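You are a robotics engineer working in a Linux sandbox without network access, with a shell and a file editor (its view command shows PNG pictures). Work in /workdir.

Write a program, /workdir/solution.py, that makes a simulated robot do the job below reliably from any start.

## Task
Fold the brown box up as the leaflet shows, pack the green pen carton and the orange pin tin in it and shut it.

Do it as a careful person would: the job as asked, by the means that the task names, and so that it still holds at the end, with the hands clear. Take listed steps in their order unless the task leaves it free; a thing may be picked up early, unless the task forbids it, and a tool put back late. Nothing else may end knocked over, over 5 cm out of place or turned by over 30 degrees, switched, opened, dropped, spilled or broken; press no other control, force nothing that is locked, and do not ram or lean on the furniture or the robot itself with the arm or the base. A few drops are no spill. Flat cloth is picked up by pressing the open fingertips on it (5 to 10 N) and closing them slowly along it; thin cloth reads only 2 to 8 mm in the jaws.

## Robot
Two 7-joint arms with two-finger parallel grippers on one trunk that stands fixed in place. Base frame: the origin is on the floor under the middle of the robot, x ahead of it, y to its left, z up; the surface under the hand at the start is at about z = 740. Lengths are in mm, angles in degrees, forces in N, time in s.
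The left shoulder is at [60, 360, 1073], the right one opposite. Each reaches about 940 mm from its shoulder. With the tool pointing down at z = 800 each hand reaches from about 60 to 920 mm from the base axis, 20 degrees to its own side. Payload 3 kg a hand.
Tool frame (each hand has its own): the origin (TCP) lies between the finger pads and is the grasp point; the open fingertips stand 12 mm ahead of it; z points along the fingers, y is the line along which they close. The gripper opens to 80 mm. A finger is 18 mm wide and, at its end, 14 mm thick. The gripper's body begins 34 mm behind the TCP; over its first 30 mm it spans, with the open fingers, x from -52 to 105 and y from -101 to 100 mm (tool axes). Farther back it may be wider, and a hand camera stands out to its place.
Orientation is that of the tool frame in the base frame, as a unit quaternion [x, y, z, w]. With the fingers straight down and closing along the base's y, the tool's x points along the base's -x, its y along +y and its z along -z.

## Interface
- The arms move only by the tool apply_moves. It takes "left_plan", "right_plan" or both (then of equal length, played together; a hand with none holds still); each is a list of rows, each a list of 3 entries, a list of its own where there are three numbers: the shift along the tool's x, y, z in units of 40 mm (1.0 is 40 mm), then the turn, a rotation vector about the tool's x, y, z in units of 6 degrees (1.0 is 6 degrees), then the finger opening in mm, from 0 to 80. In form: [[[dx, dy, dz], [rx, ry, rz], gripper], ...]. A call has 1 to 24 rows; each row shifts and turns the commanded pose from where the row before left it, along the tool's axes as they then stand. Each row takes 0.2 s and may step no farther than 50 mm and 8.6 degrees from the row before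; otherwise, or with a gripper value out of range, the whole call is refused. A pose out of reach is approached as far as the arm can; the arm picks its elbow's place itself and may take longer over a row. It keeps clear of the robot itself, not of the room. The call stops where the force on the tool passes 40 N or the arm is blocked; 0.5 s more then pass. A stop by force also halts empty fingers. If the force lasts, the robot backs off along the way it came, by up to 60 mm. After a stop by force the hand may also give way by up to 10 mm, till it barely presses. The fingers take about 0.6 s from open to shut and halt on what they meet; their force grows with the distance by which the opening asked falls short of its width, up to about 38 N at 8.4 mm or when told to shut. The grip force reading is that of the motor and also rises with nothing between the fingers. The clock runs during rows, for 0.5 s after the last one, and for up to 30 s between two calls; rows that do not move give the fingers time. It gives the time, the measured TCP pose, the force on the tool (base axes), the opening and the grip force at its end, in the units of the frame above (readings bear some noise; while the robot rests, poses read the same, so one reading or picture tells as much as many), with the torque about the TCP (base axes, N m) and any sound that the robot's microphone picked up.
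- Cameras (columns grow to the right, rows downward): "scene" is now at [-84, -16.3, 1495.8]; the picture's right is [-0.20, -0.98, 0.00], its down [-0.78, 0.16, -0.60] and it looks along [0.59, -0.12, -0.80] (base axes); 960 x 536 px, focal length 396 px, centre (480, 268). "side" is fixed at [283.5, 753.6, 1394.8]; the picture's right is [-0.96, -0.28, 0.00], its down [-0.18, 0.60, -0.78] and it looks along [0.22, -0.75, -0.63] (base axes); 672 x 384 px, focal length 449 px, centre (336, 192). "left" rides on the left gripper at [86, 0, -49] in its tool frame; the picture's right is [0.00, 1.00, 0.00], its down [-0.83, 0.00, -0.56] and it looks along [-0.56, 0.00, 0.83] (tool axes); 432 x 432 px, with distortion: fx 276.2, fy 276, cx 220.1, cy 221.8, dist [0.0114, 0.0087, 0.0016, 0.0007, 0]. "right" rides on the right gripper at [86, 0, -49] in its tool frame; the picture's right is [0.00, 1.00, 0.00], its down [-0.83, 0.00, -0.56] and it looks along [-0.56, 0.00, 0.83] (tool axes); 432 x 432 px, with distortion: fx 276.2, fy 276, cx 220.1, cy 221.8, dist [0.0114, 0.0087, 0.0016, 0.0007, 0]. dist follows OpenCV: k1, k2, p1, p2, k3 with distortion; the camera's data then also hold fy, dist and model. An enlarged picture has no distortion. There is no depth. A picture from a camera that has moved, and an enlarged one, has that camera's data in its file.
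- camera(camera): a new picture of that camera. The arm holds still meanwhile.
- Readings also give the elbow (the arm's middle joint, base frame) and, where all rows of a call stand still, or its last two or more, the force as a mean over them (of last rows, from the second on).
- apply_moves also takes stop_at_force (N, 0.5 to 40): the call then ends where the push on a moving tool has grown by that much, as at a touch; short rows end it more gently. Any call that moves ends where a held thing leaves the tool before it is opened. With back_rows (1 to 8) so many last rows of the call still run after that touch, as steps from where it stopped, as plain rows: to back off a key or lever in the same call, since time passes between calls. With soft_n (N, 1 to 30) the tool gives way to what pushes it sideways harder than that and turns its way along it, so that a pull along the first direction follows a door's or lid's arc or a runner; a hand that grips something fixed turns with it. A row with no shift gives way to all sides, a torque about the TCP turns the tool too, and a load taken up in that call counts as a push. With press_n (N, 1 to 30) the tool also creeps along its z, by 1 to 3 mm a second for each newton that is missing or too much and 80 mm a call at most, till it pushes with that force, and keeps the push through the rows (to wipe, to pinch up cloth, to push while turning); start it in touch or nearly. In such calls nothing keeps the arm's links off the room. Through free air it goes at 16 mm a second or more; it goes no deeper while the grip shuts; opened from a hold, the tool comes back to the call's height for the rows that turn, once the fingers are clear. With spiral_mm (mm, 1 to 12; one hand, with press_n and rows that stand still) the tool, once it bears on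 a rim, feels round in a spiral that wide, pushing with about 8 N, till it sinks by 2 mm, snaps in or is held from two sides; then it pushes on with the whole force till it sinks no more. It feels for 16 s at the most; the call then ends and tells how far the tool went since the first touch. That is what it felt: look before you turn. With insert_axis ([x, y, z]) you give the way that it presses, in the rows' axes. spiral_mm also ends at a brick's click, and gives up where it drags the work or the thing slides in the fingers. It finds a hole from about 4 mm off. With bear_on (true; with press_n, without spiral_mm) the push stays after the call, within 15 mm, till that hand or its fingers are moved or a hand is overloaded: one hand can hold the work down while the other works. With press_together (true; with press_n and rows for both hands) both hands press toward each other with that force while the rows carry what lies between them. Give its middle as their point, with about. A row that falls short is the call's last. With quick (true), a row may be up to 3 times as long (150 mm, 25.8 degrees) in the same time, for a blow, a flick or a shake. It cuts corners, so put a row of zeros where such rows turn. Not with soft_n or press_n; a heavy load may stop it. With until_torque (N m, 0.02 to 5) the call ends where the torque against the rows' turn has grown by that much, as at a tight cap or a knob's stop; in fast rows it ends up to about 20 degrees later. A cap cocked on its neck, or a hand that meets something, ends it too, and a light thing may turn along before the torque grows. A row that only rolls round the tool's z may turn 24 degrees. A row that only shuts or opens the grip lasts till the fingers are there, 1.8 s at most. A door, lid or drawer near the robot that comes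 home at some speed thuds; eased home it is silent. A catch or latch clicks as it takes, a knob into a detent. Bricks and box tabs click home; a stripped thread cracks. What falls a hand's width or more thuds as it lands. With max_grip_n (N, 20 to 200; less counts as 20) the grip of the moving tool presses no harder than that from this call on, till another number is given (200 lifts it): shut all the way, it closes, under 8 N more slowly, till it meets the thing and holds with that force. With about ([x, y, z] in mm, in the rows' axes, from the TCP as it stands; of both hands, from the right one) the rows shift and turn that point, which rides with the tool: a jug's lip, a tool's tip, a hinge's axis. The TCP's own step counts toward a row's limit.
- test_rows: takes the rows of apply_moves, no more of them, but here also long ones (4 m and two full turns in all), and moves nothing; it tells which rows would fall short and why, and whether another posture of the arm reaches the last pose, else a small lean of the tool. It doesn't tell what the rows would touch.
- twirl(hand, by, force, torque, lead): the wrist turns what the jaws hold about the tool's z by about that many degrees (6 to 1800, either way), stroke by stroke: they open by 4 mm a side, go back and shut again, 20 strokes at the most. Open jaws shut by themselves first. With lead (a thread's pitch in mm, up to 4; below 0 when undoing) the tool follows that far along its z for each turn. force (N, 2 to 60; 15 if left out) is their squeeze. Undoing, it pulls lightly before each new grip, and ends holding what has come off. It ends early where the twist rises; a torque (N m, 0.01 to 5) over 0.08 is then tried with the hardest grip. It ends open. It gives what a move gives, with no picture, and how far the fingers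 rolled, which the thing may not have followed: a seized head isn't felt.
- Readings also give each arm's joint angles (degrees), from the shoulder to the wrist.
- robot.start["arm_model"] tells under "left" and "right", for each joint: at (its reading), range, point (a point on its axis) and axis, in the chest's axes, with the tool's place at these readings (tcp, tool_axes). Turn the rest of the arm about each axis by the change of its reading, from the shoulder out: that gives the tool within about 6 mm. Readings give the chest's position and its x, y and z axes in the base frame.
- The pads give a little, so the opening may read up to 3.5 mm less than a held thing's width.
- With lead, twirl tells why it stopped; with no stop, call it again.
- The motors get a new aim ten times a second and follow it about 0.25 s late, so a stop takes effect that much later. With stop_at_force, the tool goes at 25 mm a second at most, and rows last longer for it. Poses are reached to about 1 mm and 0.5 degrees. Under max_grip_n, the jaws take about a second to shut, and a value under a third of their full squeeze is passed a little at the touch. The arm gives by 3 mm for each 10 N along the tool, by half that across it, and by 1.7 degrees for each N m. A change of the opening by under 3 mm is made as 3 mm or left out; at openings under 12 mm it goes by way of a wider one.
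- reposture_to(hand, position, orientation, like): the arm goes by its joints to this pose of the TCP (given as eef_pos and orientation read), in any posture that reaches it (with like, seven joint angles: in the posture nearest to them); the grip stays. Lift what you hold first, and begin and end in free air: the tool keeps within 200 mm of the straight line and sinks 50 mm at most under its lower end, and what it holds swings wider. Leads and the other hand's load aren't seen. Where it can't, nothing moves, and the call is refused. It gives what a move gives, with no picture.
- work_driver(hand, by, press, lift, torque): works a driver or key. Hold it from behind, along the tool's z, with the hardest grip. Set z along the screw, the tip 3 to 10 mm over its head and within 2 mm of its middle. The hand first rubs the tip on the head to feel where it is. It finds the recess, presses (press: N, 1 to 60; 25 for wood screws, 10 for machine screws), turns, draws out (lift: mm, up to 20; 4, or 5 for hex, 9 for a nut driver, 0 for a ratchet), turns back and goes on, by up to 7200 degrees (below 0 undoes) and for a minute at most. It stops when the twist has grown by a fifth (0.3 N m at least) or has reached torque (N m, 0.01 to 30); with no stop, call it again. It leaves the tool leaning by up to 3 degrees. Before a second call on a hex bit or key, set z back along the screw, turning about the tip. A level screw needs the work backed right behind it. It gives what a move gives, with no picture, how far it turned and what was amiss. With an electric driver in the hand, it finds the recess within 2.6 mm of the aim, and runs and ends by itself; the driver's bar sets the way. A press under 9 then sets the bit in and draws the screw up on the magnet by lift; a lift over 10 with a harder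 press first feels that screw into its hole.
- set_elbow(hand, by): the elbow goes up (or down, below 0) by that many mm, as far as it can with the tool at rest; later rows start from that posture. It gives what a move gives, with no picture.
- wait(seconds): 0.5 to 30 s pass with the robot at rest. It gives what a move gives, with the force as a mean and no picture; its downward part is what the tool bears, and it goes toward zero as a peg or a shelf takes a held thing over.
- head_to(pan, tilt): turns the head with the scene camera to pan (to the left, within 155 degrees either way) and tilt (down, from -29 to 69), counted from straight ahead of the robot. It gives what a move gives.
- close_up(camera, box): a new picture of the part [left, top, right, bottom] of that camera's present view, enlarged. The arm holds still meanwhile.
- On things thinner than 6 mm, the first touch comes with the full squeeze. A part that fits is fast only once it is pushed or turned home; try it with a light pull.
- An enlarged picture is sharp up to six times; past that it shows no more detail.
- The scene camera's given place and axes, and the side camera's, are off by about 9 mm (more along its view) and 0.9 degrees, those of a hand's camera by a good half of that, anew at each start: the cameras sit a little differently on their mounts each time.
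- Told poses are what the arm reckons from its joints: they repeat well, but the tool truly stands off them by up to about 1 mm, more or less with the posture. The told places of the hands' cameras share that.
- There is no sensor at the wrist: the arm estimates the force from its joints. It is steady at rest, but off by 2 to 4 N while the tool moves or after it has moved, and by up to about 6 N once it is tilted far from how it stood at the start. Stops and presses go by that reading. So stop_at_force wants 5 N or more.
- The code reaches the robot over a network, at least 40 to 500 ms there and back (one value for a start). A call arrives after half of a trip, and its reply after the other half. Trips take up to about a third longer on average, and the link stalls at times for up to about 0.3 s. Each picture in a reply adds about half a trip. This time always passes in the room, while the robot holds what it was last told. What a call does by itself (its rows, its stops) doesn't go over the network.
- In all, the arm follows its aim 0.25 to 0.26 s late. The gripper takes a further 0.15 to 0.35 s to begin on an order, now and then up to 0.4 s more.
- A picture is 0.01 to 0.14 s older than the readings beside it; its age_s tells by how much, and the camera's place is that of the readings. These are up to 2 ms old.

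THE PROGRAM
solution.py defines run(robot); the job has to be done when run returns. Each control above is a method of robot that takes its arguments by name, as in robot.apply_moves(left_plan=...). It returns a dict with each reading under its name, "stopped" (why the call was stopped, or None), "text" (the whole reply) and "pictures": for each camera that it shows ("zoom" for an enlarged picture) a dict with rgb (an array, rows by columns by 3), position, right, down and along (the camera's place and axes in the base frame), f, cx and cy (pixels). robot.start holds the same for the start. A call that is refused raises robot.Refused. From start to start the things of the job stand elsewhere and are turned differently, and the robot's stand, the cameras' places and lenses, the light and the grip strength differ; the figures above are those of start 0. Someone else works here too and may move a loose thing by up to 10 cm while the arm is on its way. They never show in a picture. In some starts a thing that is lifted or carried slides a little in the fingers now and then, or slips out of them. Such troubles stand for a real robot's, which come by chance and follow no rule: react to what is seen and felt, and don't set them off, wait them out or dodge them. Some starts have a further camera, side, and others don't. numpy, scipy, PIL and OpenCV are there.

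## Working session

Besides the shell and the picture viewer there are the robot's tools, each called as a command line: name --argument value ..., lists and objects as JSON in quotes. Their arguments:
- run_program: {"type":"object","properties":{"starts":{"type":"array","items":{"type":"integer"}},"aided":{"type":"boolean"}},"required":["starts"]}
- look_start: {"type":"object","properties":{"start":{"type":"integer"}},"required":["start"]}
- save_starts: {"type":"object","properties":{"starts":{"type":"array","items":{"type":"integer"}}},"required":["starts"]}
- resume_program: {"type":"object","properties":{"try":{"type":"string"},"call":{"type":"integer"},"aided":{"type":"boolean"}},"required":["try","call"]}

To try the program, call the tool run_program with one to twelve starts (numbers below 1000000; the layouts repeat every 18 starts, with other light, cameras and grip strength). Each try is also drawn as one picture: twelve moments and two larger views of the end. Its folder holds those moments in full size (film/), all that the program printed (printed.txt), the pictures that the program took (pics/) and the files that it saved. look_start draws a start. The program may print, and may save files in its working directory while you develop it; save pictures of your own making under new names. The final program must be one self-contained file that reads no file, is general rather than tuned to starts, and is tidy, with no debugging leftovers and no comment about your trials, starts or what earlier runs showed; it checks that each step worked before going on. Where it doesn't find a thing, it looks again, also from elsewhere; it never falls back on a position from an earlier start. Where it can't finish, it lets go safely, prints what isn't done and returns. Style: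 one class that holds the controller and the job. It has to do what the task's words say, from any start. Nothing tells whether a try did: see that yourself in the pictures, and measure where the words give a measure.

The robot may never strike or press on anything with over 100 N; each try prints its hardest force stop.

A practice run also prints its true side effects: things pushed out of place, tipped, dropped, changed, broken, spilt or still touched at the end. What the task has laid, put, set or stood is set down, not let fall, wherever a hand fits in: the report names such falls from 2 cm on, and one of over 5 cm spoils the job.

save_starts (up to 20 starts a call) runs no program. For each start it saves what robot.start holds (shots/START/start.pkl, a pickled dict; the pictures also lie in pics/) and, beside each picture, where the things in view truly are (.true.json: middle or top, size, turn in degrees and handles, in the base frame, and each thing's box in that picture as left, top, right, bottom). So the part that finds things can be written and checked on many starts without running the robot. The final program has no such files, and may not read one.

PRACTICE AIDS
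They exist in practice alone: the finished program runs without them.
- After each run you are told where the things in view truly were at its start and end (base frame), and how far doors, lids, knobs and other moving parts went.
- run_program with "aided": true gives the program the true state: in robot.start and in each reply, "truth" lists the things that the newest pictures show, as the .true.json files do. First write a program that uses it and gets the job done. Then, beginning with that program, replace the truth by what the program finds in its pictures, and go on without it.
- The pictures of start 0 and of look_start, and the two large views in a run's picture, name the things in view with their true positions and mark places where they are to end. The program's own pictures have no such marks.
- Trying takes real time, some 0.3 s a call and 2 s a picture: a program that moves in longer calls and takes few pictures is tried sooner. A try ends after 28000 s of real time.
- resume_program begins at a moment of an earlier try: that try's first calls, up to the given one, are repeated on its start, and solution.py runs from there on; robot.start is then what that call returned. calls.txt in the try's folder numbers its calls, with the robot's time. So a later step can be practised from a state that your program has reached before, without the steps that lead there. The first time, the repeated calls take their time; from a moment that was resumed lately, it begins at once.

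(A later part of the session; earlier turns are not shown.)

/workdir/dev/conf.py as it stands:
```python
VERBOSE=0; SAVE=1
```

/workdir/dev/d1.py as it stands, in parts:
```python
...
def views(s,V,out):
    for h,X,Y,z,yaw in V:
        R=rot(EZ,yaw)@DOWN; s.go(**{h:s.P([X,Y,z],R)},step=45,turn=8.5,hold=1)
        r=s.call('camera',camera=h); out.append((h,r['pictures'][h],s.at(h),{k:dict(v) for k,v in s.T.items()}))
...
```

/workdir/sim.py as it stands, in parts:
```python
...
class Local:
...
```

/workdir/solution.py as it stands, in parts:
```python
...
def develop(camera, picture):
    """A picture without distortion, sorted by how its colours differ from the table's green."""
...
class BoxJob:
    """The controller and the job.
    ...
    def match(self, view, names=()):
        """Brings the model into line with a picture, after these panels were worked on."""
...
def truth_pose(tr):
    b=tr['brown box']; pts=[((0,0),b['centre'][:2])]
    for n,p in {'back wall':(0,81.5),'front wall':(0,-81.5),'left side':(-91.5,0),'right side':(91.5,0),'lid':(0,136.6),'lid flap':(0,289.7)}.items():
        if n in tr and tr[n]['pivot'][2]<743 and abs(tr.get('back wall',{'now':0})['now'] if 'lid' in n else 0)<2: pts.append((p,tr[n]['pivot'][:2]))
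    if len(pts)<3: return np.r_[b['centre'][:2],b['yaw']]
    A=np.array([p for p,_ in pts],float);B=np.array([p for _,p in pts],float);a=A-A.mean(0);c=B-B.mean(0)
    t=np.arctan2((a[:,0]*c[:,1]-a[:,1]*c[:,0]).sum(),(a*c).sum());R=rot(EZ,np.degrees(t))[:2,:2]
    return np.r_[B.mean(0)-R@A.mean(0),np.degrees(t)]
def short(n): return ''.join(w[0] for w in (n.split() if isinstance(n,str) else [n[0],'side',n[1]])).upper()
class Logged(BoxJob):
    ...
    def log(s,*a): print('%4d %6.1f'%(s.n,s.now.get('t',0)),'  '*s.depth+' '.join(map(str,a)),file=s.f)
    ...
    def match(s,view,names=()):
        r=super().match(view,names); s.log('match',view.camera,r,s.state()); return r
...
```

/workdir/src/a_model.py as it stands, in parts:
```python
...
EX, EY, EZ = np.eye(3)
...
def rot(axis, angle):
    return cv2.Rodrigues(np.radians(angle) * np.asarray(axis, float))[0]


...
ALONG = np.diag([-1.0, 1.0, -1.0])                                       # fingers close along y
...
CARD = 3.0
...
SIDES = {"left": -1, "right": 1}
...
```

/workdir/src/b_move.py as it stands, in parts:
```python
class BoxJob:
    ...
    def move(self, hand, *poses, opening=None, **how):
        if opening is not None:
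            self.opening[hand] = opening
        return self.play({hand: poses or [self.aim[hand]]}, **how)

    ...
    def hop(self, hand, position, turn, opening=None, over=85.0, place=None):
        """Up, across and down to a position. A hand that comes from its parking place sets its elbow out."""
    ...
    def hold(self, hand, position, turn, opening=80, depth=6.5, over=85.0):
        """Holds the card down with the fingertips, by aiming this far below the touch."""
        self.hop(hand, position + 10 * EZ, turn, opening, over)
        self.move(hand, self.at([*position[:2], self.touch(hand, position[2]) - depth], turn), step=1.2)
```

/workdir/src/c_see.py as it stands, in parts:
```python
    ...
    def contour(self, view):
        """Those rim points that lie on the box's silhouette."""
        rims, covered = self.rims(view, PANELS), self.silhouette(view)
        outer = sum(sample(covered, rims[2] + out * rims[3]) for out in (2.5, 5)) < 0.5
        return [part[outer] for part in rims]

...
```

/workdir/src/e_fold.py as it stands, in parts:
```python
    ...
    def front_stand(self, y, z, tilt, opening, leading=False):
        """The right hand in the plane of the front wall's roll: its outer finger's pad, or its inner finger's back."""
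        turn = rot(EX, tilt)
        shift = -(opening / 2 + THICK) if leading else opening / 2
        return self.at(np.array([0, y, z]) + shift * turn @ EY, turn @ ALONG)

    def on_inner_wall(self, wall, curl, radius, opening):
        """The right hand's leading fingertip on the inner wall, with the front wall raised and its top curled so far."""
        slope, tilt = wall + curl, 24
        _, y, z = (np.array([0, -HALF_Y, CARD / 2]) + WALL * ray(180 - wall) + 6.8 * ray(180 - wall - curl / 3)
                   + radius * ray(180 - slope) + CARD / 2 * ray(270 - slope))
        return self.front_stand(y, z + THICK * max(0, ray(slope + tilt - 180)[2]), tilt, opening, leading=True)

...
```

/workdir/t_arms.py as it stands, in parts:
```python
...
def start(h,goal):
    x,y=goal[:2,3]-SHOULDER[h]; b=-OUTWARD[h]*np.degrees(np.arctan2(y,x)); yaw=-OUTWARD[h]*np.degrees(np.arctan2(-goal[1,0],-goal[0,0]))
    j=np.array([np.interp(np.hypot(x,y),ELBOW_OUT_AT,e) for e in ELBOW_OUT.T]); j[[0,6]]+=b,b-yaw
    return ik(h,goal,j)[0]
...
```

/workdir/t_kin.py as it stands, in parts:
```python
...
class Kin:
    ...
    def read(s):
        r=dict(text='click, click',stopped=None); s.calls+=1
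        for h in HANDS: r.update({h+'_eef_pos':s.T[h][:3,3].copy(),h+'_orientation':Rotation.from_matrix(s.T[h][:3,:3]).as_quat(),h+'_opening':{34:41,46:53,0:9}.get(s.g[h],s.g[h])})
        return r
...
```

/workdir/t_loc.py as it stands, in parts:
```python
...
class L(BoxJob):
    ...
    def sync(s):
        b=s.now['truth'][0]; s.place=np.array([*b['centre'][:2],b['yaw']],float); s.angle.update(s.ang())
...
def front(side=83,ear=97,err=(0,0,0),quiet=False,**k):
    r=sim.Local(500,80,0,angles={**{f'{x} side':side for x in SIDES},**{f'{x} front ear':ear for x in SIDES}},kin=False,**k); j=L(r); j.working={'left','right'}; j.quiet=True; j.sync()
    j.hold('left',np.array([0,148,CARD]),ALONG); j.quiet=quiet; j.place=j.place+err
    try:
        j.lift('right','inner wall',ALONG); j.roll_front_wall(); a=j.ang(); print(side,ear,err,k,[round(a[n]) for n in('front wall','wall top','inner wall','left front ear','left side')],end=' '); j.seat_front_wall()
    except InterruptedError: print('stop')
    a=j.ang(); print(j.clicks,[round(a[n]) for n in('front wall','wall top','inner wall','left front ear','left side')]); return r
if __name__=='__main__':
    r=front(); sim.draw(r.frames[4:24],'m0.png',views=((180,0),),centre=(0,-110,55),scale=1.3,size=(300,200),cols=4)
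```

```bash
cd /workdir && cat sim.py
```

```text
"""Own rough model of the blank and two floating hands, for designing motions."""
import numpy as np, mujoco, cv2
from scipy.spatial.transform import Rotation as Rot
from scipy.spatial import ConvexHull
exec(open('/workdir/dev/lib0.py').read().split('class Dev')[0]); exec(open('/workdir/dev/kin.py').read())
def rect(x0,x1,y0,y1): return [(x0,y0),(x1,y0),(x1,y1),(x0,y1)]
PAN={'floor':(None,None,None,0,[rect(-91.5,91.5,-73,81.5),rect(-91.5,91.5,-81.5,-77.5),rect(-32.5,32.5,-77.5,-73),rect(69,91.5,-77.5,-73),rect(-91.5,-69,-77.5,-73)]),
 'front wall':('floor',(0,-81.5),(-1,0),186,[rect(-93,93,-136.6,-81.5)]),
 'wall top':('front wall',(0,-136.6),(-1,0),178,[rect(-89,89,-143.4,-136.6)]),
 'inner wall':('wall top',(0,-143.4),(-1,0),174,[rect(-87,87,-196.3,-143.4),rect(34,68,-199.3,-196.3),rect(-68,-34,-199.3,-196.3)]),
 'back wall':('floor',(0,81.5),(1,0),183,[rect(-91.5,91.5,81.5,136.6)]),
 'lid':('back wall',(0,136.6),(1,0),174,[rect(-87,87,136.6,289.7)]),
 'lid flap':('lid',(0,289.7),(1,0),164,[[(-82,289.7),(82,289.7),(70.5,335.5),(-70.5,335.5)]])}
for n,g in(('left',-1),('right',1)):
    PAN[n+' side']=('floor',(g*91.5,0),(0,-g),157,[rect(g*91.5,g*146.7,-78.3,78.3)])
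    for m,k in(('front',-1),('back',1)):
        PAN[f'{n} {m} ear']=(n+' side',(g*120,k*78.3),(k,0),70,[[(g*x,k*y) for x,y in[(94.5,78.3),(145,78.3),(145,117),(135,137),(94.5,137)]]])
    PAN[n+' lid wing']=('lid',(g*87,200),(0,-g),139,[[(g*x,y) for x,y in[(87,142),(100,145),(112,152),(123,164),(130,178),(134.5,193),(134.5,263),(87,281)]]])
def boxv(x0,x1,y0,y1,z0,z1): return [(x,y,z) for x in(x0,x1) for y in(y0,y1) for z in(z0,z1)]
HAND={'body':boxv(-21,21,-100,100,-34,-35)+boxv(-32,32,-101,101,-60,-100),'blk':boxv(-52,-30,-15,15,-44,-95),
 'cam':[(89,y,-41.5) for y in(-13,13)]+[(105,y,-61) for y in(-13,13)]+[(68,y,-56) for y in(-13,13)]+[(84,y,-76) for y in(-13,13)],
 'wrist':[(44*np.cos(a),44*np.sin(a),z) for a in np.arange(8)*np.pi/4 for z in(-100,-230)]}
FING={'tip':boxv(-8.75,8.75,0,14.5,-5,12.3),'shank':boxv(-8.75,8.75,1.5,14.5,-5,-5.1)+boxv(-10.5,10.5,4,26,-33,-34)}
class Refused(Exception): pass
class Local:
    Refused=Refused
    def __init__(s,x=500,y=80,yaw=0,mu=.5,muf=1.15,mut=.4,k=4.0,angles=None,kin=True,goods=((402,-390,144),(562,-385,0)),latch=True):
        s.meshes={}; s.kin=kin; s.latch=latch
        def geom(name,V,**a):
            V=np.array(V,float)/1000; V=V[ConvexHull(V).vertices]; s.meshes[name]=V
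            lo,hi=V.min(0),V.max(0); at=' '.join(f'{k}="{v}"' for k,v in a.items())
            if len(V)==8 and all(np.all((np.abs(V[:,i]-lo[i])<1e-9)|(np.abs(V[:,i]-hi[i])<1e-9)) for i in range(3)):
                return f'<geom name="{name}" type="box" pos="{" ".join(map(str,(lo+hi)/2))}" size="{" ".join(map(str,(hi-lo)/2))}" {at}/>'
            assets.append(f'<mesh name="{name}" vertex="{" ".join(map(str,V.ravel()))}"/>'); return f'<geom name="{name}" type="mesh" mesh="{name}" {at}/>'
        assets=[]
        def body(n):
            par,pv,ax,L,polys=PAN[n]
            t=f'<body name="{n}"'+(f' pos="{x/1000} {y/1000} .7415" euler="0 0 {yaw}"><freejoint/>' if par is None else f'><joint name="{n}" pos="{pv[0]/1000} {pv[1]/1000} 0" axis="{ax[0]} {ax[1]} 0" range="-100 172" stiffness="{k*L/1000}" damping="{k*L/1000*.03}" armature="2e-5" frictionloss="1e-5" solreffriction=".002 1" solimpfriction=".9999 .9999 .001"/>')
            for i,p in enumerate(polys): t+=geom(f'{n}:{i}',[(a,b,z) for a,b in p for z in(-1.5,1.5)],density=165,friction=f'{mu} 0 0')
            return t+''.join(body(c) for c in PAN if PAN[c][0]==n)+'</body>'
        w=body('floor'); act=''; eq=''
        s.cmd={'left':pose([533,156,980],DOWN),'right':pose([535,-237,1013],DOWN)}
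        s.j={'left':np.array([16.2,1.2,7.1,131.6,-.1,47.1,23.7]),'right':np.array([9.1,-5.6,5.3,134.3,.7,51.3,14.])}
        for h in HANDS:
            w+=f'<body name="{h}" gravcomp="1" pos="{" ".join(map(str,s.cmd[h][:3,3]/1000))}" quat="0 0 1 0"><freejoint name="{h}"/><inertial pos="0 0 0" mass="3" diaginertia=".03 .03 .03"/>'
            for n,V in HAND.items(): w+=geom(f'{h}/{n}',V,friction=f'{muf} 0 0')
            for f,g in(('p',1),('m',-1)):
                w+=f'<body gravcomp="1"><joint name="{h}{f}" type="slide" axis="0 {g} 0" range="0 .04" damping="150" armature="1"/>'
                for n,V in FING.items(): w+=geom(f'{h}/{n}{f}',np.array(V)*[1,g,1],mass=.02,friction=f'{muf} 0 0',contype=2 if h=='left' else 4,conaffinity=5 if h=='left' else 3)
                w+='</body>'; act+=f'<position joint="{h}{f}" kp="9000" forcerange="-35 35"/>'
            w+='</body>'; eq+=f'<joint joint1="{h}p" joint2="{h}m" solref=".004 1"/>'
        for (n,V,m),(gx,gy,ga) in zip((('green pen carton',boxv(-70,70,-21,21,-9,9),.04),('orange pin tin',[(27*np.cos(a),27*np.sin(a),z) for a in np.arange(16)*np.pi/8 for z in(-9,9)],.04)),goods):
            w+=f'<body name="{n}" pos="{gx/1000} {gy/1000} .749" euler="0 0 {ga}"><freejoint/>'+geom(n,V,mass=m,friction='.5 0 0')+'</body>'
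        xml=f'<mujoco><option timestep=".001" integrator="implicitfast" cone="elliptic" impratio="10"/><default><geom solref=".004 1" solimp=".95 .99 .001"/></default><asset>{"".join(assets)}</asset><worldbody><geom name="table" type="plane" size="2 2 .1" pos="0 0 .74" friction="{mut} 0 0"/>{w}</worldbody><actuator>{act}</actuator><equality>{eq}</equality></mujoco>'
        s.m=m=mujoco.MjModel.from_xml_string(xml); s.d=d=mujoco.MjData(m)
        s.names=[n for n in PAN if n!='floor']; s.qa=np.array([m.joint(n).qposadr[0] for n in s.names]); s.da=np.array([m.joint(n).dofadr[0] for n in s.names]); s.k0=np.array([m.joint(n).stiffness[0] for n in s.names])
        s.ja=np.array([m.joint(n).id for n in s.names]); s.amax=np.array([(angles or {}).get(n,0)/.62+6 for n in s.names])
        for n,a in (angles or {}).items(): d.qpos[m.joint(n).qposadr[0]]=np.radians(a); m.qpos_spring[m.joint(n).qposadr[0]]=np.radians(a)/1.113
        s.grip={h:80. for h in HANDS}; s.aim=dict(s.cmd); s.F={h:np.zeros(3) for h in HANDS}
        for h in HANDS: d.qpos[m.joint(h+'p').qposadr[0]]=d.qpos[m.joint(h+'m').qposadr[0]]=.04
        s.hb={h:(m.body(h).id,m.joint(h).qposadr[0],m.joint(h).dofadr[0]) for h in HANDS}
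        s.gb={n:m.geom(n).bodyid[0] for n in s.meshes}; s.hull={n:ConvexHull(V) for n,V in s.meshes.items()}
        s.frames=[]; s.touch={}; s.minclear=(999,); s.warn=set(); s.clicked=False
        mujoco.mj_forward(m,d); s.run(.1); s.start=s.read()
    def at(s,h):
        q=s.d.qpos[s.hb[h][1]:][:7]; return pose(q[:3]*1000,Rot.from_quat(q[[4,5,6,3]]).as_matrix())
    def run(s,T,to=None,stop=None):
        m,d=s.m,s.d; n=int(round(T/.004)); A=dict(s.aim); to=to or {}
        W={h:Rot.from_matrix(A[h][:3,:3].T@to[h][:3,:3]).as_rotvec() if h in to else np.zeros(3) for h in HANDS}
        Q={h:Rot.from_matrix(A[h][:3,:3]).as_quat()[[3,0,1,2]] for h in HANDS}; e=np.zeros(3); f6=np.zeros(6)
        for i in range(n):
            u=(i+1)/n
            for k,h in enumerate(HANDS):
                b,qa,va=s.hb[h]; p=A[h][:3,3]+(to[h][:3,3]-A[h][:3,3])*u if h in to else A[h][:3,3]
                v=(to[h][:3,3]-A[h][:3,3])/1000/T if h in to else 0
                q=Q[h].copy(); mujoco.mju_quatIntegrate(q,W[h],u); mujoco.mju_subQuat(e,q,d.qpos[qa+3:qa+7])
                F=2600*(p/1000-d.qpos[qa:qa+3]); s.F[h]=-F
                d.qfrc_applied[va:va+3]=F+150*(v-d.qvel[va:va+3]); d.qfrc_applied[va+3:va+6]=34*e+1.8*(W[h]/T-d.qvel[va+3:va+6])
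                d.ctrl[2*k:2*k+2]+=np.clip(s.grip[h]/2000-d.ctrl[2*k],-.0003,.0003) if d.time>0 else .04
            mujoco.mj_step(m,d,4)
            a=np.degrees(d.qpos[s.qa]); r=np.degrees(m.qpos_spring[s.qa])
            for bound,tau in((8+.5*np.abs(a),.1),(5.3+.44*np.abs(a),3.)): r+=(np.clip(r,a-bound,a+bound)-r)*.004/tau
            s.amax=np.maximum(s.amax,np.abs(a)); kk=s.k0*16/np.maximum(16,8+.5*s.amax)*(1+.0015*s.amax); m.jnt_stiffness[s.ja]=kk; m.dof_damping[s.da]=kk*.03
            m.qpos_spring[s.qa]=np.radians(r); m.dof_frictionloss[s.da]=kk*np.radians(np.abs(r))*.113+1e-5
            if s.latch and not s.clicked and np.all(np.abs(a[:3]-90)<[5,11,12]) and abs(a[:3].sum()-270)<2:
                s.clicked=True; s.heard='heard: click, click'
            if s.clicked:
                m.qpos_spring[s.qa[:3]]=np.pi/2
                m.jnt_stiffness[s.ja[:3]]=5; m.dof_damping[s.da[:3]]=.05
            if i%10==0:
                for c in range(d.ncon):
                    g=sorted(m.geom(x).name for x in d.contact[c].geom); t=[x for x in g if '/' in x]
                    if t and(len(t)==2 or 'tip' not in t[0]):
                        mujoco.mj_contactForce(m,d,c,f6); key=' x '.join(x.split(':')[0] for x in g); s.touch[key]=max(s.touch.get(key,0),round(float(f6[0]),1))
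            if any(np.linalg.norm(s.F[h]-(stop[1][h] if stop else 0))>(stop[0] if stop else 40) for h in to):
                for h in HANDS: s.aim[h]=s.cmd[h]=s.at(h)
                return True
        s.aim.update(to)
    def read(s,stopped=None):
        d,m=s.d,s.m; r={'t':d.time,'stopped':stopped,'text':(stopped or '')+s.heard,'pictures':{}}
        s.heard=''
        for h in HANDS:
            T=s.at(h); r.update({h+'_eef_pos':T[:3,3].round(1).tolist(),h+'_orientation':Rot.from_matrix(T[:3,:3]).as_quat().tolist(),h+'_contact_force':s.F[h].round(1).tolist(),h+'_opening':round(2000*d.qpos[m.joint(h+'p').qposadr[0]],1),h+'_gripper_force':round(-d.actuator_force[0 if h=='left' else 2],1),h+'_joint angles':s.j[h].round(1).tolist()})
        r['truth']=[]
        for n,b in(('brown box','floor'),('green pen carton',)*2,('orange pin tin',)*2):
            R=d.body(b).xmat.reshape(3,3); r['truth'].append(dict(name=n,centre=(d.body(b).xpos*1000).round().tolist(),yaw=round(np.degrees(np.arctan2(R[1,0],R[0,0]))),tilt=round(np.degrees(np.arccos(min(1,R[2,2]))))))
        r['truth']+=[dict(name='brown box '+n,now=round(float(np.degrees(d.qpos[a])),1)) for n,a in zip(s.names,s.qa)]
        return r
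    def track(s):
        if not s.kin: return
        for h in HANDS:
            s.j[h],ok=ik(h,s.cmd[h],s.j[h],8)
            if not ok: s.warn.add(h+' out of reach')
            mg=np.minimum(s.j[h]-LIM[:,0],LIM[:,1]-s.j[h])
            if mg.min()<4: s.warn.add(f'{h} joint {mg.argmin()+1} at limit')
        s.minclear=min(s.minclear,clear(s.j['left'],s.j['right']))
    def apply_moves(s,left_plan=None,right_plan=None,stop_at_force=None,**k):
        P={h:p for h,p in(('left',left_plan),('right',right_plan)) if p}; stop=(stop_at_force,dict(s.F)) if stop_at_force else None
        for i in range(len(next(iter(P.values())))):
            T=.2
            for h,p in P.items():
                sh,tu,g=p[i]; sh=np.array(sh)*40; assert np.linalg.norm(sh)<=50 and np.linalg.norm(tu)*6<=(24 if abs(tu[0])+abs(tu[1])+np.abs(sh).sum()<1e-3 else 8.6) and 0<=g<=80
                s.cmd[h]=s.cmd[h]@pose(sh,Rot.from_rotvec(np.array(tu)*6,degrees=True).as_matrix()); s.grip[h]=g
                if stop: T=max(T,np.linalg.norm(sh)/25)
            s.track()
            if s.run(T,{h:s.cmd[h] for h in P},stop): s.run(.5); return s.read('stopped: force')
            if s.film and int(s.d.time/s.film)>len(s.frames)-s.f0: s.snap()
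        s.run(.7); return s.read()
    film=0; f0=0; heard=''
    def wait(s,seconds): s.run(seconds); return s.read()
    def reposture_to(s,hand,position,orientation,like=None):
        T=pose(position,Rot.from_quat(orientation).as_matrix()); s.cmd[hand]=T; s.run(2.5,{hand:T}); s.run(.5)
        s.j[hand]=ik(hand,T,like if like is not None else s.j[hand])[0]; return s.read()
    def report(s):
        if s.touch or s.warn or s.minclear[0]<15: print('      touches',s.touch,s.warn or '','clear %.0f'%s.minclear[0],*s.minclear[1:])
        s.touch={}; s.warn=set(); s.minclear=(999,)
    def snap(s,tag=''):
        d=s.d; fl=d.body('floor'); R=fl.xmat.reshape(3,3); B=pose(fl.xpos*1000,rot(EZ,np.degrees(np.arctan2(R[1,0],R[0,0])))); tris=[]
        for n,V in s.meshes.items():
            if 'wrist' in n: continue
            b=s.gb[n]; Rb=d.xmat[b].reshape(3,3); Wd=(V@Rb.T*1000+d.xpos[b]*1000-B[:3,3])@B[:3,:3]; H=s.hull[n]
            col=(200,150,150) if n.startswith('left/') else (150,150,210) if n.startswith('right/') else (60,140,40) if 'green' in n else (30,120,240) if 'orange' in n else (60,170,210) if 'ear' in n or 'wing' in n else (100,150,190)
            N=H.equations[:,:3]@Rb.T@B[:3,:3]
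            for t,nn in zip(H.simplices,N): tris.append((Wd[t],nn,col,'/' in n))
        s.frames.append((f'{d.time:.1f} {tag}',tris))
def draw(frames,file,views=((-125,35),),centre=(0,0,50),scale=.8,size=(330,250),cols=4):
    ims=[]
    for tag,tris in frames:
        for az,el in views:
            e=np.array([np.cos(np.radians(az))*np.cos(np.radians(el)),np.sin(np.radians(az))*np.cos(np.radians(el)),np.sin(np.radians(el))]); r=np.cross(EZ,e); r/=np.linalg.norm(r); u=np.cross(e,r)
            im=np.full((size[1],size[0],3),255,np.uint8); zb=np.full(im.shape[:2],-1e9); yy,xx=np.mgrid[:size[1],:size[0]]; hand=np.zeros_like(im); hz=zb.copy()
            for V,n,col,ish in tris:
                if n@e<.01: continue
                V=V-centre; P=np.c_[V@r*scale+size[0]/2,size[1]/2-V@u*scale]; mk=np.zeros(zb.shape,np.uint8); cv2.fillConvexPoly(mk,(P*8).astype(np.int32),1,shift=3); mk=mk>0
                z=np.clip((n@V[0]-(n@r)*(xx[mk]-size[0]/2)/scale-(n@u)*(size[1]/2-yy[mk])/scale)/(n@e),(V@e).min(),(V@e).max())
                Z,I=(hz,hand) if ish else (zb,im); w=z>Z[mk]; Z[yy[mk][w],xx[mk][w]]=z[w]; I[yy[mk][w],xx[mk][w]]=np.array(col)*(.65+.35*n@np.array([-.35,-.55,.75]))
            f=hz>zb; im[f]=(im[f]*.35+hand[f]*.65); cv2.putText(im,tag,(3,12),0,.4,(0,0,0)); im[-1]=0; im[:,-1]=0; ims.append(im)
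    ims+=[ims[0]*0]*(-len(ims)%cols)
    cv2.imwrite(file,np.vstack([np.hstack(ims[i:i+cols]) for i in range(0,len(ims),cols)]))
```

```bash
cd /workdir && for f in runs/0[45]*/log.txt; do awk -v f=$f '/> roll_front_wall/{p=1; print "## " f} /> seat_front_wall|> withdraw/{p=0} p' $f | grep -E "##|\. r|STOP|~" | cut -c1-120; done | head -90
```

```text
## runs/052_start9/log.txt
 231  452.6   . r cmd [  0.  -76.6  51.1] off [-0.5 -2.2  0.2] a0.4 F [-0. -7.  8.] o 42.8
 233  456.6   . r cmd [  0.  -63.8  32.9] off [-0.4  2.6  1.7] a0.7 F [1. 2. 8.] o 42.0
 234  458.4   . r cmd [  0.  -66.5  26.3] off [-0.2  6.5  9.6] a1.9 F [-2.  6. 24.] o 36.2
## runs/053_start9/log.txt
 227  443.7   ~ IW=6 WT=13 
## runs/053_start9/log.txt
 275  551.5   ~ FW=14 IW=21 WT=38 [377. 115.   0.   2.]
 276  553.5   ~ FW=38 WT=54 
 277  555.4   ~ FW=62 WT=64 [377. 115.   0.   0.]
 278  556.7   ~ FW=74 WT=71 
 279  559.6   ~ FW=91 LFE=122 LS=90 RFE=114 RS=89 WT=75 
 279  559.6   . r cmd [ -0.  -64.3  40.5] off [-0.4 -1.8  7.4] a1.1 F [ -5. -10.  21.] o 43.0
 280  561.2   STOP stopped in row 5 (right hand): the force on the tool passed its limit at 47 N (t [[0.0, 2.0, 3.0], [1
## runs/053_start9/log.txt
 311  630.3   ~ FW=68 IW=12 WT=58 
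 312  631.6   ~ FW=80 WT=65 
 313  634.3   STOP stopped in row 10 (right hand): the force on the tool passed its limit at 44 N ( [[2.0, 2.0, 2.0], [0
## runs/053_start9/log.txt
 344  695.0   ~ FW=66 IW=12 WT=57 
 345  696.3   ~ FW=77 WT=66 
 346  699.5   STOP stopped in row 11 (right hand): the force on the tool passed its limit at 44 N ( [[-1.0, 2.0, 5.0], [
## runs/054_start9/log.txt
 237  476.9   ~ FW=85 IW=84 WT=16 
 238  478.9   ~ FW=92 LFE=108 RFE=105 
 238  478.9   . r cmd [  0.  -64.3  40.5] off [-0.8  2.5  5.7] a1.2 F [-3.  1. 20.] o 45.2
 239  480.4   STOP stopped in row 4 (right hand): the force on the tool passed its limit at 45 N (t [[3.0, -0.0, 2.0], [
## runs/054_start9/log.txt
 259  528.7   ~ FW=90 IW=81 WT=15 
 260  530.7   ~ IW=93 
 261  532.4   ~ IW=107 LFE=89 RFE=90 WT=20 
 262  534.2   ~ IW=111 WT=25 
 262  534.2   . r cmd [  0.  -66.5  26. ] off [1.  1.8 6.3] a0.8 F [-1.  1. 13.] o 36.0
## runs/055_start10/log.txt
 419  880.4   ~ FW=91 IW=12 LFE=97 RFE=98 WT=73 
 420  882.4   ~ IW=30 
 420  882.4   . r cmd [ -0.  -64.3  40.5] off [0.7 1.5 2.4] a0.8 F [ 1. -4.  8.] o 44.5
 421  884.2   ~ IW=37 LFE=94 LS=89 RFE=94 WT=84 
 421  884.2   . r cmd [ -0.  -63.8  32.6] off [1.  0.7 1.8] a0.7 F [-0. -6.  8.] o 41.7
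 422  886.1   STOP stopped in row 4 (right hand): the held thing left the tool; the commanded pose  [[-3.0, 2.0, 0.0], [
## runs/055_start10/log.txt
 442  933.5   ~ FW=85 IW=28 WT=68 
 443  936.1   ~ FW=89 IW=33 LFE=93 RFE=93 RS=88 WT=77 
 444  937.9   ~ IW=36 LS=89 WT=89 
 445  939.7   ~ IW=45 WT=95 
## runs/057_start10/log.txt
 209  453.3   ~ FW=88 IW=41 WT=52 
 210  455.3   ~ FW=91 IW=52 LFE=96 RFE=96 WT=54 
 211  457.8   ~ IW=70 
 212  459.6   ~ IW=88 LFE=93 RFE=93 WT=52 
 212  459.6   . r cmd [ -0.  -66.5  26. ] off [ 0.2 -1.2  4.5] a0.2 F [-0. -8. 10.] o 33.5
## runs/057_start10/log.txt
 236  511.2   ~  [497.  69.   1.   0.]
 237  516.8   ~ BW=7 FW=131 IW=51 LBE=6 LFE=146 RBE=6 RFE=146 RS=27 WT=26 [498.  76.   1.   9.]
 237  516.8   . r cmd [  0.  -69.   46.8] off [ 2.9 -6.1  1.5] a0.5 F [  2. -16.   4.] o 41.8
 238  518.4   ~ FW=140 LBE=8 LFE=142 RBE=8 RFE=142 RS=7 WT=23 
 238  518.4   . r cmd [  0.  -64.3  40.5] off [ 2.6 -6.5  2.7] a0.7 F [ -3. -21.   8.] o 41.3
 239  520.8   ~ BW=-0 FW=129 IW=65 LBE=1 LFE=90 LS=16 RBE=1 RFE=89 WT=34 [498.  73.   1.   0.]
 240  522.6   ~ IW=62 LFE=87 RFE=87 RS=16 WT=40 
 240  522.6   . r cmd [  0.  -66.5  26. ] off [ 2.   6.8 10.2] a1.4 F [-1.  6. 18.] o 36.7
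## runs/057_start12/log.txt
 186  353.6   ~ FW=84 IW=86 WT=16 
 187  355.5   ~ FW=89 IW=95 
 188  357.1   ~ IW=109 WT=19 
 189  360.0   STOP stopped in row 5 (right hand): the held thing left the tool; the commanded pose  [[1.0, -2.0, 0.0], [
 190  361.4   ~ IW=117 WT=23 
## runs/057_start17/log.txt
 210  404.6   ~ FW=111 LFE=156 LS=62 RFE=156 WT=20 [512.  86.   3.   0.]
 210  404.6   . r cmd [ -0.  -69.7  44.2] off [ 2.9 -5.5  2.4] a0.5 F [ -0. -19.   9.] o 42.2
 211  405.9   ~ FW=120 LBE=-5 LFE=161 LS=51 RBE=-5 RFE=162 
 211  405.9   . r cmd [  0.  -64.3  40.5] off [ 2.7 -3.3  3.3] a0.8 F [  1. -14.  11.] o 42.7
 212  407.5   ~ FW=127 LS=41 RFE=159 WT=23 
 212  407.5   . r cmd [  0.  -63.8  32.6] off [ 2.6  2.1 11. ] a1.9 F [-1. -5. 25.] o 40.3
 213  409.1   ~ FW=131 IW=45 LBE=-2 LFE=151 LS=32 RBE=-2 RFE=151 WT=36 
 213  409.1   . r cmd [  0.  -66.5  26. ] off [ 2.7  9.6 17.3] a3.1 F [-1.  8. 38.] o 37.0
## runs/057_start6/log.txt
 187  411.5   ~ FW=85 IW=88 WT=13 
 188  413.6   ~ FW=90 IW=99 
 189  416.0   ~ IW=113 
 190  417.9   ~ IW=124 WT=18 
## runs/057_start6/log.txt
 211  465.8   STOP stopped in row 22 (left hand): the force on the tool passed its limit at 40 N (t [[1.0, 1.0, 0.0], [1
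## runs/057_start6/log.txt
 265  585.0   ~ FW=92 LFE=115 LS=72 RFE=114 
 265  585.0   . r cmd [  0.  -68.5  51.9] off [0.2 3.  6.6] a0.9 F [-0.  3. 16.] o 45.5
 266  587.1   ~ FW=97 IW=70 LFE=125 LS=76 RFE=125 RS=76 WT=13 
 266  587.1   . r cmd [  0.  -64.3  40.5] off [-0.   3.9 14.5] a2.2 F [-3.  1. 32.] o 46.1
 267  588.5   STOP stopped in row 3 (right hand): the force on the tool passed its limit at 48 N (t [[-3.0, -0.0, 7.0], 
 268  590.2   ~ IW=75 LFE=118 RFE=116 
## runs/057_start6/log.txt
```

```bash
cd /workdir && cat > t_roll2.py <<'E'
from t_loc import *
import copy, mujoco, time
def setup(side=85,ear=91,retry=None,**k):
    A={**{f'{x} side':side for x in SIDES},**{f'{x} front ear':ear for x in SIDES}}
    if retry: A.update(zip(('front wall','wall top','inner wall'),retry))
    r=sim.Local(500,80,0,angles=A,kin=False,**k); j=L(r); j.working={'left','right'}; j.quiet=True; j.sync()
    j.hold('left',np.array([0,148,CARD]),ALONG); j.sync()
    j.hop("right", np.array([0, -185, 40]), rot(EX, 24) @ ALONG, 44); return r,j
P0=[(25,66,20),(45,68,20),(65,72,24),(80,72,32),(83,72,48),(84,85,48),(85,100,48)]
V={'old':(P0,[(-85,33,20,44),(-84,29,10,41),(-84,26,0,35)]),
   'a':(P0,[(-89,33,20,44),(-88,29,10,41),(-85,26,0,35)]),
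   'b':(P0,[(-91,33,20,44),(-88,28,10,39),(-85,26,0,33)]),
   'c':(P0[:4]+[(82,72,52),(83,85,53),(84,100,53)],[(-87,33,20,44),(-86,29,10,41),(-84,26,0,35)]),
   'd':(P0[:4]+[(80,66,54),(82,85,54),(83,100,54)],[(-89,33,20,44),(-87,29,10,41),(-84,26,0,35)]),
}
def go(k):
    k=dict(k); err=k.pop('err',0); out=[]
    for name in NAMES:
        r,j=setup(**k); j.place=j.place+(0,err,0); old=r.run; peak=[0,0,0]
        def ang(): return [round(np.degrees(r.d.joint(n).qpos[0])) for n in('front wall','wall top','inner wall','left front ear')]
        def run(*a,**kk):
            x=old(*a,**kk); q=ang(); peak[:]=np.maximum(peak,[np.linalg.norm(r.F['right']),q[3],q[0]]).round().astype(int).tolist(); return x
        r.run=run; A,B=V[name]; e=''
        try:
            j.move('right',*(j.on_inner_wall(*p,44) for p in A),step=6)
            for y,z,t,o in B: j.move('right',j.front_stand(y,z,t,o),opening=o,step=3,turn=2.5,hold=1)
        except InterruptedError: e='STOP'
        q=ang(); out.append('%s c%3d e%3d|F%2d E%3d W%3d %-4s'%(name,q[1]+q[2],q[3],*peak,e))
    print('%-42s'%str({**k,'e':err}).replace("'",'').replace('retry: ',''),*out,flush=True)
if __name__=='__main__':
    NAMES=sys.argv[1].split(',')
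    from multiprocessing import Pool
    C=[dict(retry=R,err=e,**x) for R in((32,8,54),(39,31,27),(52,9,73),(53,32,66)) for e,x in((0,{}),(2,{}),(-2,{}),(1.5,dict(side=80)),(1,dict(muf=1.6)))]
    Pool(2).map(go,C,1)
E
time timeout 560 python t_roll2.py old,a,c,d
```

```text
{(32, 8, 54), e: 2}                        old c139 e 92|F11 E 93 W 91      a c141 e 91|F 9 E 93 W 91      c c139 e 92|F11 E 93 W 90      d c 83 e 89|F40 E 89 W 85 STOP
{(32, 8, 54), e: 0}                        old c142 e 90|F 9 E 93 W 91      a c142 e 90|F10 E 93 W 91      c c142 e 90|F 9 E 93 W 90      d c 84 e 89|F40 E 89 W 83 STOP
{(32, 8, 54), e: -2}                       old c143 e 90|F 9 E 93 W 91      a c144 e 90|F11 E 93 W 91      c c143 e 90|F 9 E 92 W 90      d c 85 e 89|F40 E 89 W 81 STOP
{(32, 8, 54), side: 80, e: 1.5}            old c140 e 91|F12 E 94 W 91      a c141 e 90|F12 E 93 W 91      c c139 e 91|F10 E 92 W 91      d c 84 e 89|F40 E 89 W 85 STOP
{(32, 8, 54), muf: 1.6, e: 1}              old c141 e 92|F10 E 93 W 91      a c142 e 92|F12 E 93 W 91      c c141 e 92|F11 E 93 W 91      d c140 e 92|F18 E 92 W 90     
{(39, 31, 27), e: 0}                       old c141 e 90|F10 E 96 W 91      a c142 e 90|F10 E 94 W 90      c c141 e 90|F 9 E 92 W 89      d c 83 e 89|F40 E 89 W 85 STOP
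{(39, 31, 27), e: -2}                      old c143 e 90|F11 E 96 W 91      a c144 e 90|F10 E 93 W 90      c c142 e 90|F 9 E 91 W 88      d c 85 e 89|F40 E 89 W 82 STOP
{(39, 31, 27), e: 2}                       old c139 e 93|F11 E 96 W 91      a c140 e 92|F10 E 94 W 90      c c139 e 93|F12 E 94 W 90      d c 82 e 89|F40 E 89 W 84 STOP
{(39, 31, 27), side: 80, e: 1.5}           old c139 e 92|F15 E101 W 91      a c140 e 91|F12 E 99 W 91      c c140 e 92|F11 E 98 W 90      d c 81 e 90|F40 E 91 W 84 STOP
{(39, 31, 27), muf: 1.6, e: 1}             old c140 e 93|F13 E 97 W 91      a c140 e 93|F13 E 96 W 91      c c140 e 93|F10 E 94 W 90      d c140 e 92|F32 E 93 W 90     
{(52, 9, 73), e: 0}                        old c141 e 90|F16 E 90 W 89      a c142 e 90|F16 E 90 W 89      c c142 e 90|F13 E 90 W 89      d c104 e 87|F40 E 89 W 73 STOP
{(52, 9, 73), e: 2}                        old c139 e 91|F11 E 91 W 90      a c140 e 90|F11 E 90 W 89      c c139 e 91|F10 E 91 W 90      d c100 e 88|F40 E 89 W 73 STOP
{(52, 9, 73), e: -2}                       old c144 e 90|F10 E 90 W 89      a c144 e 90|F10 E 90 W 88      c c144 e 90|F16 E 90 W 89      d c108 e 86|F40 E 89 W 72 STOP
{(52, 9, 73), side: 80, e: 1.5}            old c139 e 90|F12 E 95 W 90      a c140 e 90|F12 E 92 W 89      c c140 e 90|F10 E 92 W 90      d c101 e 89|F40 E 89 W 74 STOP
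{(53, 32, 66), e: 0}                       old c 94 e 89|F40 E 89 W 74 STOP a c 94 e 89|F40 E 89 W 74 STOP c c 96 e 89|F40 E 89 W 69 STOP d c110 e 88|F40 E 89 W 58 STOP
{(52, 9, 73), muf: 1.6, e: 1}              old c141 e 91|F 9 E 92 W 90      a c141 e 90|F 8 E 90 W 89      c c140 e 91|F14 E 92 W 90      d c 84 e 89|F40 E 89 W 79 STOP
{(53, 32, 66), e: 2}                       old c 93 e 89|F40 E 89 W 76 STOP a c 93 e 89|F40 E 89 W 76 STOP c c 93 e 90|F40 E 90 W 81 STOP d c112 e 90|F40 E 90 W 59 STOP
{(53, 32, 66), e: -2}                      old c 96 e 89|F40 E 89 W 67 STOP a c 96 e 89|F40 E 89 W 67 STOP c c105 e 85|F40 E 89 W 58 STOP d c110 e 87|F40 E 89 W 58 STOP
{(53, 32, 66), muf: 1.6, e: 1}             old c 95 e 89|F40 E 89 W 75 STOP a c 95 e 89|F40 E 89 W 75 STOP c c 93 e 89|F40 E 89 W 80 STOP d c110 e 89|F40 E 89 W 60 STOP
{(53, 32, 66), side: 80, e: 1.5}           old c 95 e 90|F40 E 90 W 75 STOP a c 95 e 90|F40 E 90 W 75 STOP c c 92 e 91|F40 E 94 W 80 STOP d c108 e 89|F40 E 90 W 59 STOP
real	2m27.056s
user	4m51.688s
sys	0m0.255s
```

```bash
cd /workdir && cat > t_match.py <<'E'
import pickle,sys,re,glob,time,numpy as np,cv2
exec(open('solution.py').read())
np.set_printoptions(precision=1,suppress=True,linewidth=220)
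class Fake:
    def __init__(s): s.start=pickle.load(open('shots/0/start.pkl','rb'))
def load(run):
    V=pickle.load(open(f'runs/{run}/views.pkl','rb')); S=sorted(glob.glob(f'runs/{run}/state*.pkl'),key=lambda f:int(re.findall(r'\d+',f)[-1]))
    mount=pickle.load(open(S[-1],'rb'))['mount']; L=open(f'runs/{run}/log.txt').read().split('\n')
    ms={int(l.split()[0]) for l in L if ' match ' in l}; out=[]; T={}
    for n,cam,pic,fresh,place,angle in V:
        T.update({k:t['now'] for k,t in fresh.items() if k in angle})
        if n in ms and cam!='scene' and 'brown box' in fresh:
            true={k:t['now'] for k,t in fresh.items() if k in angle}
            names=[k for k in true if abs(true[k]-angle[k])>13]
            if any(k in names for k in('front wall','wall top','inner wall')) or 20<true.get('front wall',0)<80: names=['front wall']+[k for k in names if k not in('front wall','wall top','inner wall')]
            if angle['inner wall']==90: names=[k for k in names if k!='front wall']
            out.append((run,n,cam,pic,mount,truth_pose(fresh),true,place,angle,names))
    return out
def one(a,shift):
    run,n,cam,pic,mount,tp,true,place,angle,names=a
    j=BoxJob(Fake0); j.mount=mount; j.place=place+shift; j.angle=dict(angle); v=develop(cam,pic); ok=j.match(v,names)
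    return j,v,ok,j.place-tp,{k:j.angle[k]-true[k] for k in true}
def go(a):
    o=[];bad=0;t=time.time()
    for sh in SH:
        j,v,ok,e,ea=one(a,np.array(sh,float)); curl=ea.get('wall top',0)+ea.get('inner wall',0)
        ea={k:x for k,x in ea.items() if k not in('wall top','inner wall')}; ea['curl']=curl if 'front wall' in a[-1] else 0
        w=max(ea,key=lambda k:abs(ea[k])); wrong=abs(e*(1,1,2)).max()>3.2 or abs(ea[w])>13
        o.append((ok,wrong,'%s%s %s=%.0f'%('' if ok else 'NO ',e,short(w),ea[w])))
    if any(w or not k for k,w,_ in o): print(a[0][4:],a[1],a[2][0],[short(n) for n in a[-1]],' | '.join(s if (w or not k) else '.' for k,w,s in o),flush=True)
    return [(k,w) for k,w,_ in o],(time.time()-t)/len(SH)
Fake0=Fake()
SH=[(0,0,0),(0,12,0),(-8,-10,2)]
if __name__=='__main__':
    from multiprocessing import Pool
    A=sum((load(r) for r in sys.argv[1:]),[]); R=Pool(2).map(go,A,1); M=np.array([r for r,_ in R])
    print(len(A),'accepted wrong',(M[...,0]&M[...,1]).sum(0),'rejected',(~M[...,0]).sum(0),'time',np.mean([t for _,t in R]))
E
time python t_match.py 057_start10 057_start17 057_start6 057_start12 2>&1 | cut -c1-200
```

```text
start10 206 r ['FW'] . | . | [ 0.9 -6.7  0. ] LBE=10
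start10 235 r ['FW'] [ 0.5 12.5  0.1] FW=-13 | [ 0.5 14.7  0.1] FW=-15 | .
start10 268 r ['FW', 'LS', 'RS'] NO [ 0.   1.5 -0. ] FW=-5 | . | NO [ 0.4  1.5 -0. ] FW=-5
start10 276 r ['FW', 'RFE', 'LFE', 'RS', 'LS'] [0.9 1.  0.1] C=-179 | [ 1.9 12.  -0.3] C=-179 | [-0.1  0.9 -0. ] C=-179
start10 283 r ['FW', 'RFE', 'LFE', 'RS', 'LS'] [ 0.9  1.1 -0. ] C=-179 | [ 0.9  1.1 -0. ] C=-179 | [0.3 1.1 0. ] C=-179
start10 290 r ['FW', 'LFE', 'RFE', 'LS', 'RS'] [0.6 1.1 0. ] C=-179 | [0.1 1.2 0.1] C=-179 | [ 0.   1.1 -0. ] C=-179
start17 208 r ['FW'] [ 0.2 -0.7 -0.2] C=43 | . | [  0.8 -11.5  -0.1] C=11
start17 248 r ['FW', 'LS'] NO [-12.9  -1.6  -0.3] C=113 | NO [-13.4  20.1  -0.4] FW=-30 | NO [-0.6 -1.2 -0.3] C=-27
start17 256 r ['FW', 'LS', 'RS'] . | NO [-2.  -0.5 -0.3] C=112 | .
start17 263 r ['FW', 'LS', 'RS'] . | [-2.8 -0.8 -0.4] C=112 | .
start17 270 r ['FW', 'LS', 'RS'] . | NO [-2.3 -0.9 -0.4] C=112 | .
start6 184 r ['FW'] . | [0.7 9.  0.3] C=16 | [-1.  -9.1  0.4] C=46
start6 209 r ['FW'] [1.1 8.  0.1] FW=-10 | [ 2.4 10.6  0.1] FW=-13 | .
start6 228 r ['FW', 'LS', 'RS'] [-0.6 -7.1  0.4] C=-22 | [-2.1 -7.1  0.1] C=-21 | [-5.4 -6.6  0. ] C=-12
start6 250 r ['FW', 'LS'] . | [-0.1  2.1  0.3] C=-23 | .
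start6 262 r ['FW'] . | [-0.4  5.6  0. ] C=-21 | [-1.9 -7.9  0.1] C=28
start6 285 r ['FW'] . | . | [-1.3 -8.4  0.3] C=18
start12 183 r ['FW'] . | . | NO [  0.4 -11.2  -0.2] C=97
start12 213 r ['FW'] [ 0.5  0.2 -0.1] C=-19 | [ 0.4  0.2 -0.2] C=-19 | [ 0.5  0.2 -0.1] C=-19
start12 262 l [] . | NO [ 1.1 -1.1  0.1] LF=-9 | NO [ 1.1 -1.1  0.1] LF=-9
start12 269 l ['LF'] . | [ 0.8 11.   0. ] LF=15 | .
start12 322 l [] . | NO [ 0.3  2.1 -0.1] LBE=-3 | NO [ 0.3  2.1 -0.1] LBE=-3
start12 332 l ['RLW'] . | NO [ 0.5  1.6 -0.1] RLW=-3 | NO [ 0.5  1.6 -0.1] RLW=-3
start12 340 l ['RLW'] . | NO [-0.1  1.  -0.1] LBE=-3 | NO [-0.1  1.  -0.1] LBE=-3
96 accepted wrong [ 8 12 10] rejected [2 7 7] time 0.3350138275159729
real	0m48.973s
user	1m36.394s
sys	0m0.346s
```

```bash
cd /workdir && cat > t_show.py <<'E'
from t_match import *
ims=[]
for spec in sys.argv[1:]:
    run,n=spec.split(':'); a=[a for a in load(run) if a[1]==int(n)][0]; j,v,ok,e,ea=one(a,np.zeros(3))
    pic=a[3]; im=cv2.undistort(pic['rgb'],v.lens,np.asarray(pic['dist'],float))[...,::-1].copy()
    for p in j.contour(v)[2]: cv2.circle(im,tuple(p.astype(int)),1,(0,0,255),-1)
    j.place=a[5]; j.angle.update(a[6])
    for p in j.contour(v)[2]: cv2.circle(im,tuple(p.astype(int)),1,(255,255,0),-1)
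    cv2.putText(im,spec[4:],(3,14),0,.5,(0,255,255)); ims.append(im)
cv2.imwrite('m0.png',np.hstack(ims))
E
python t_show.py 057_start17:208 057_start10:235 057_start12:340
```

```text
(no output)
```

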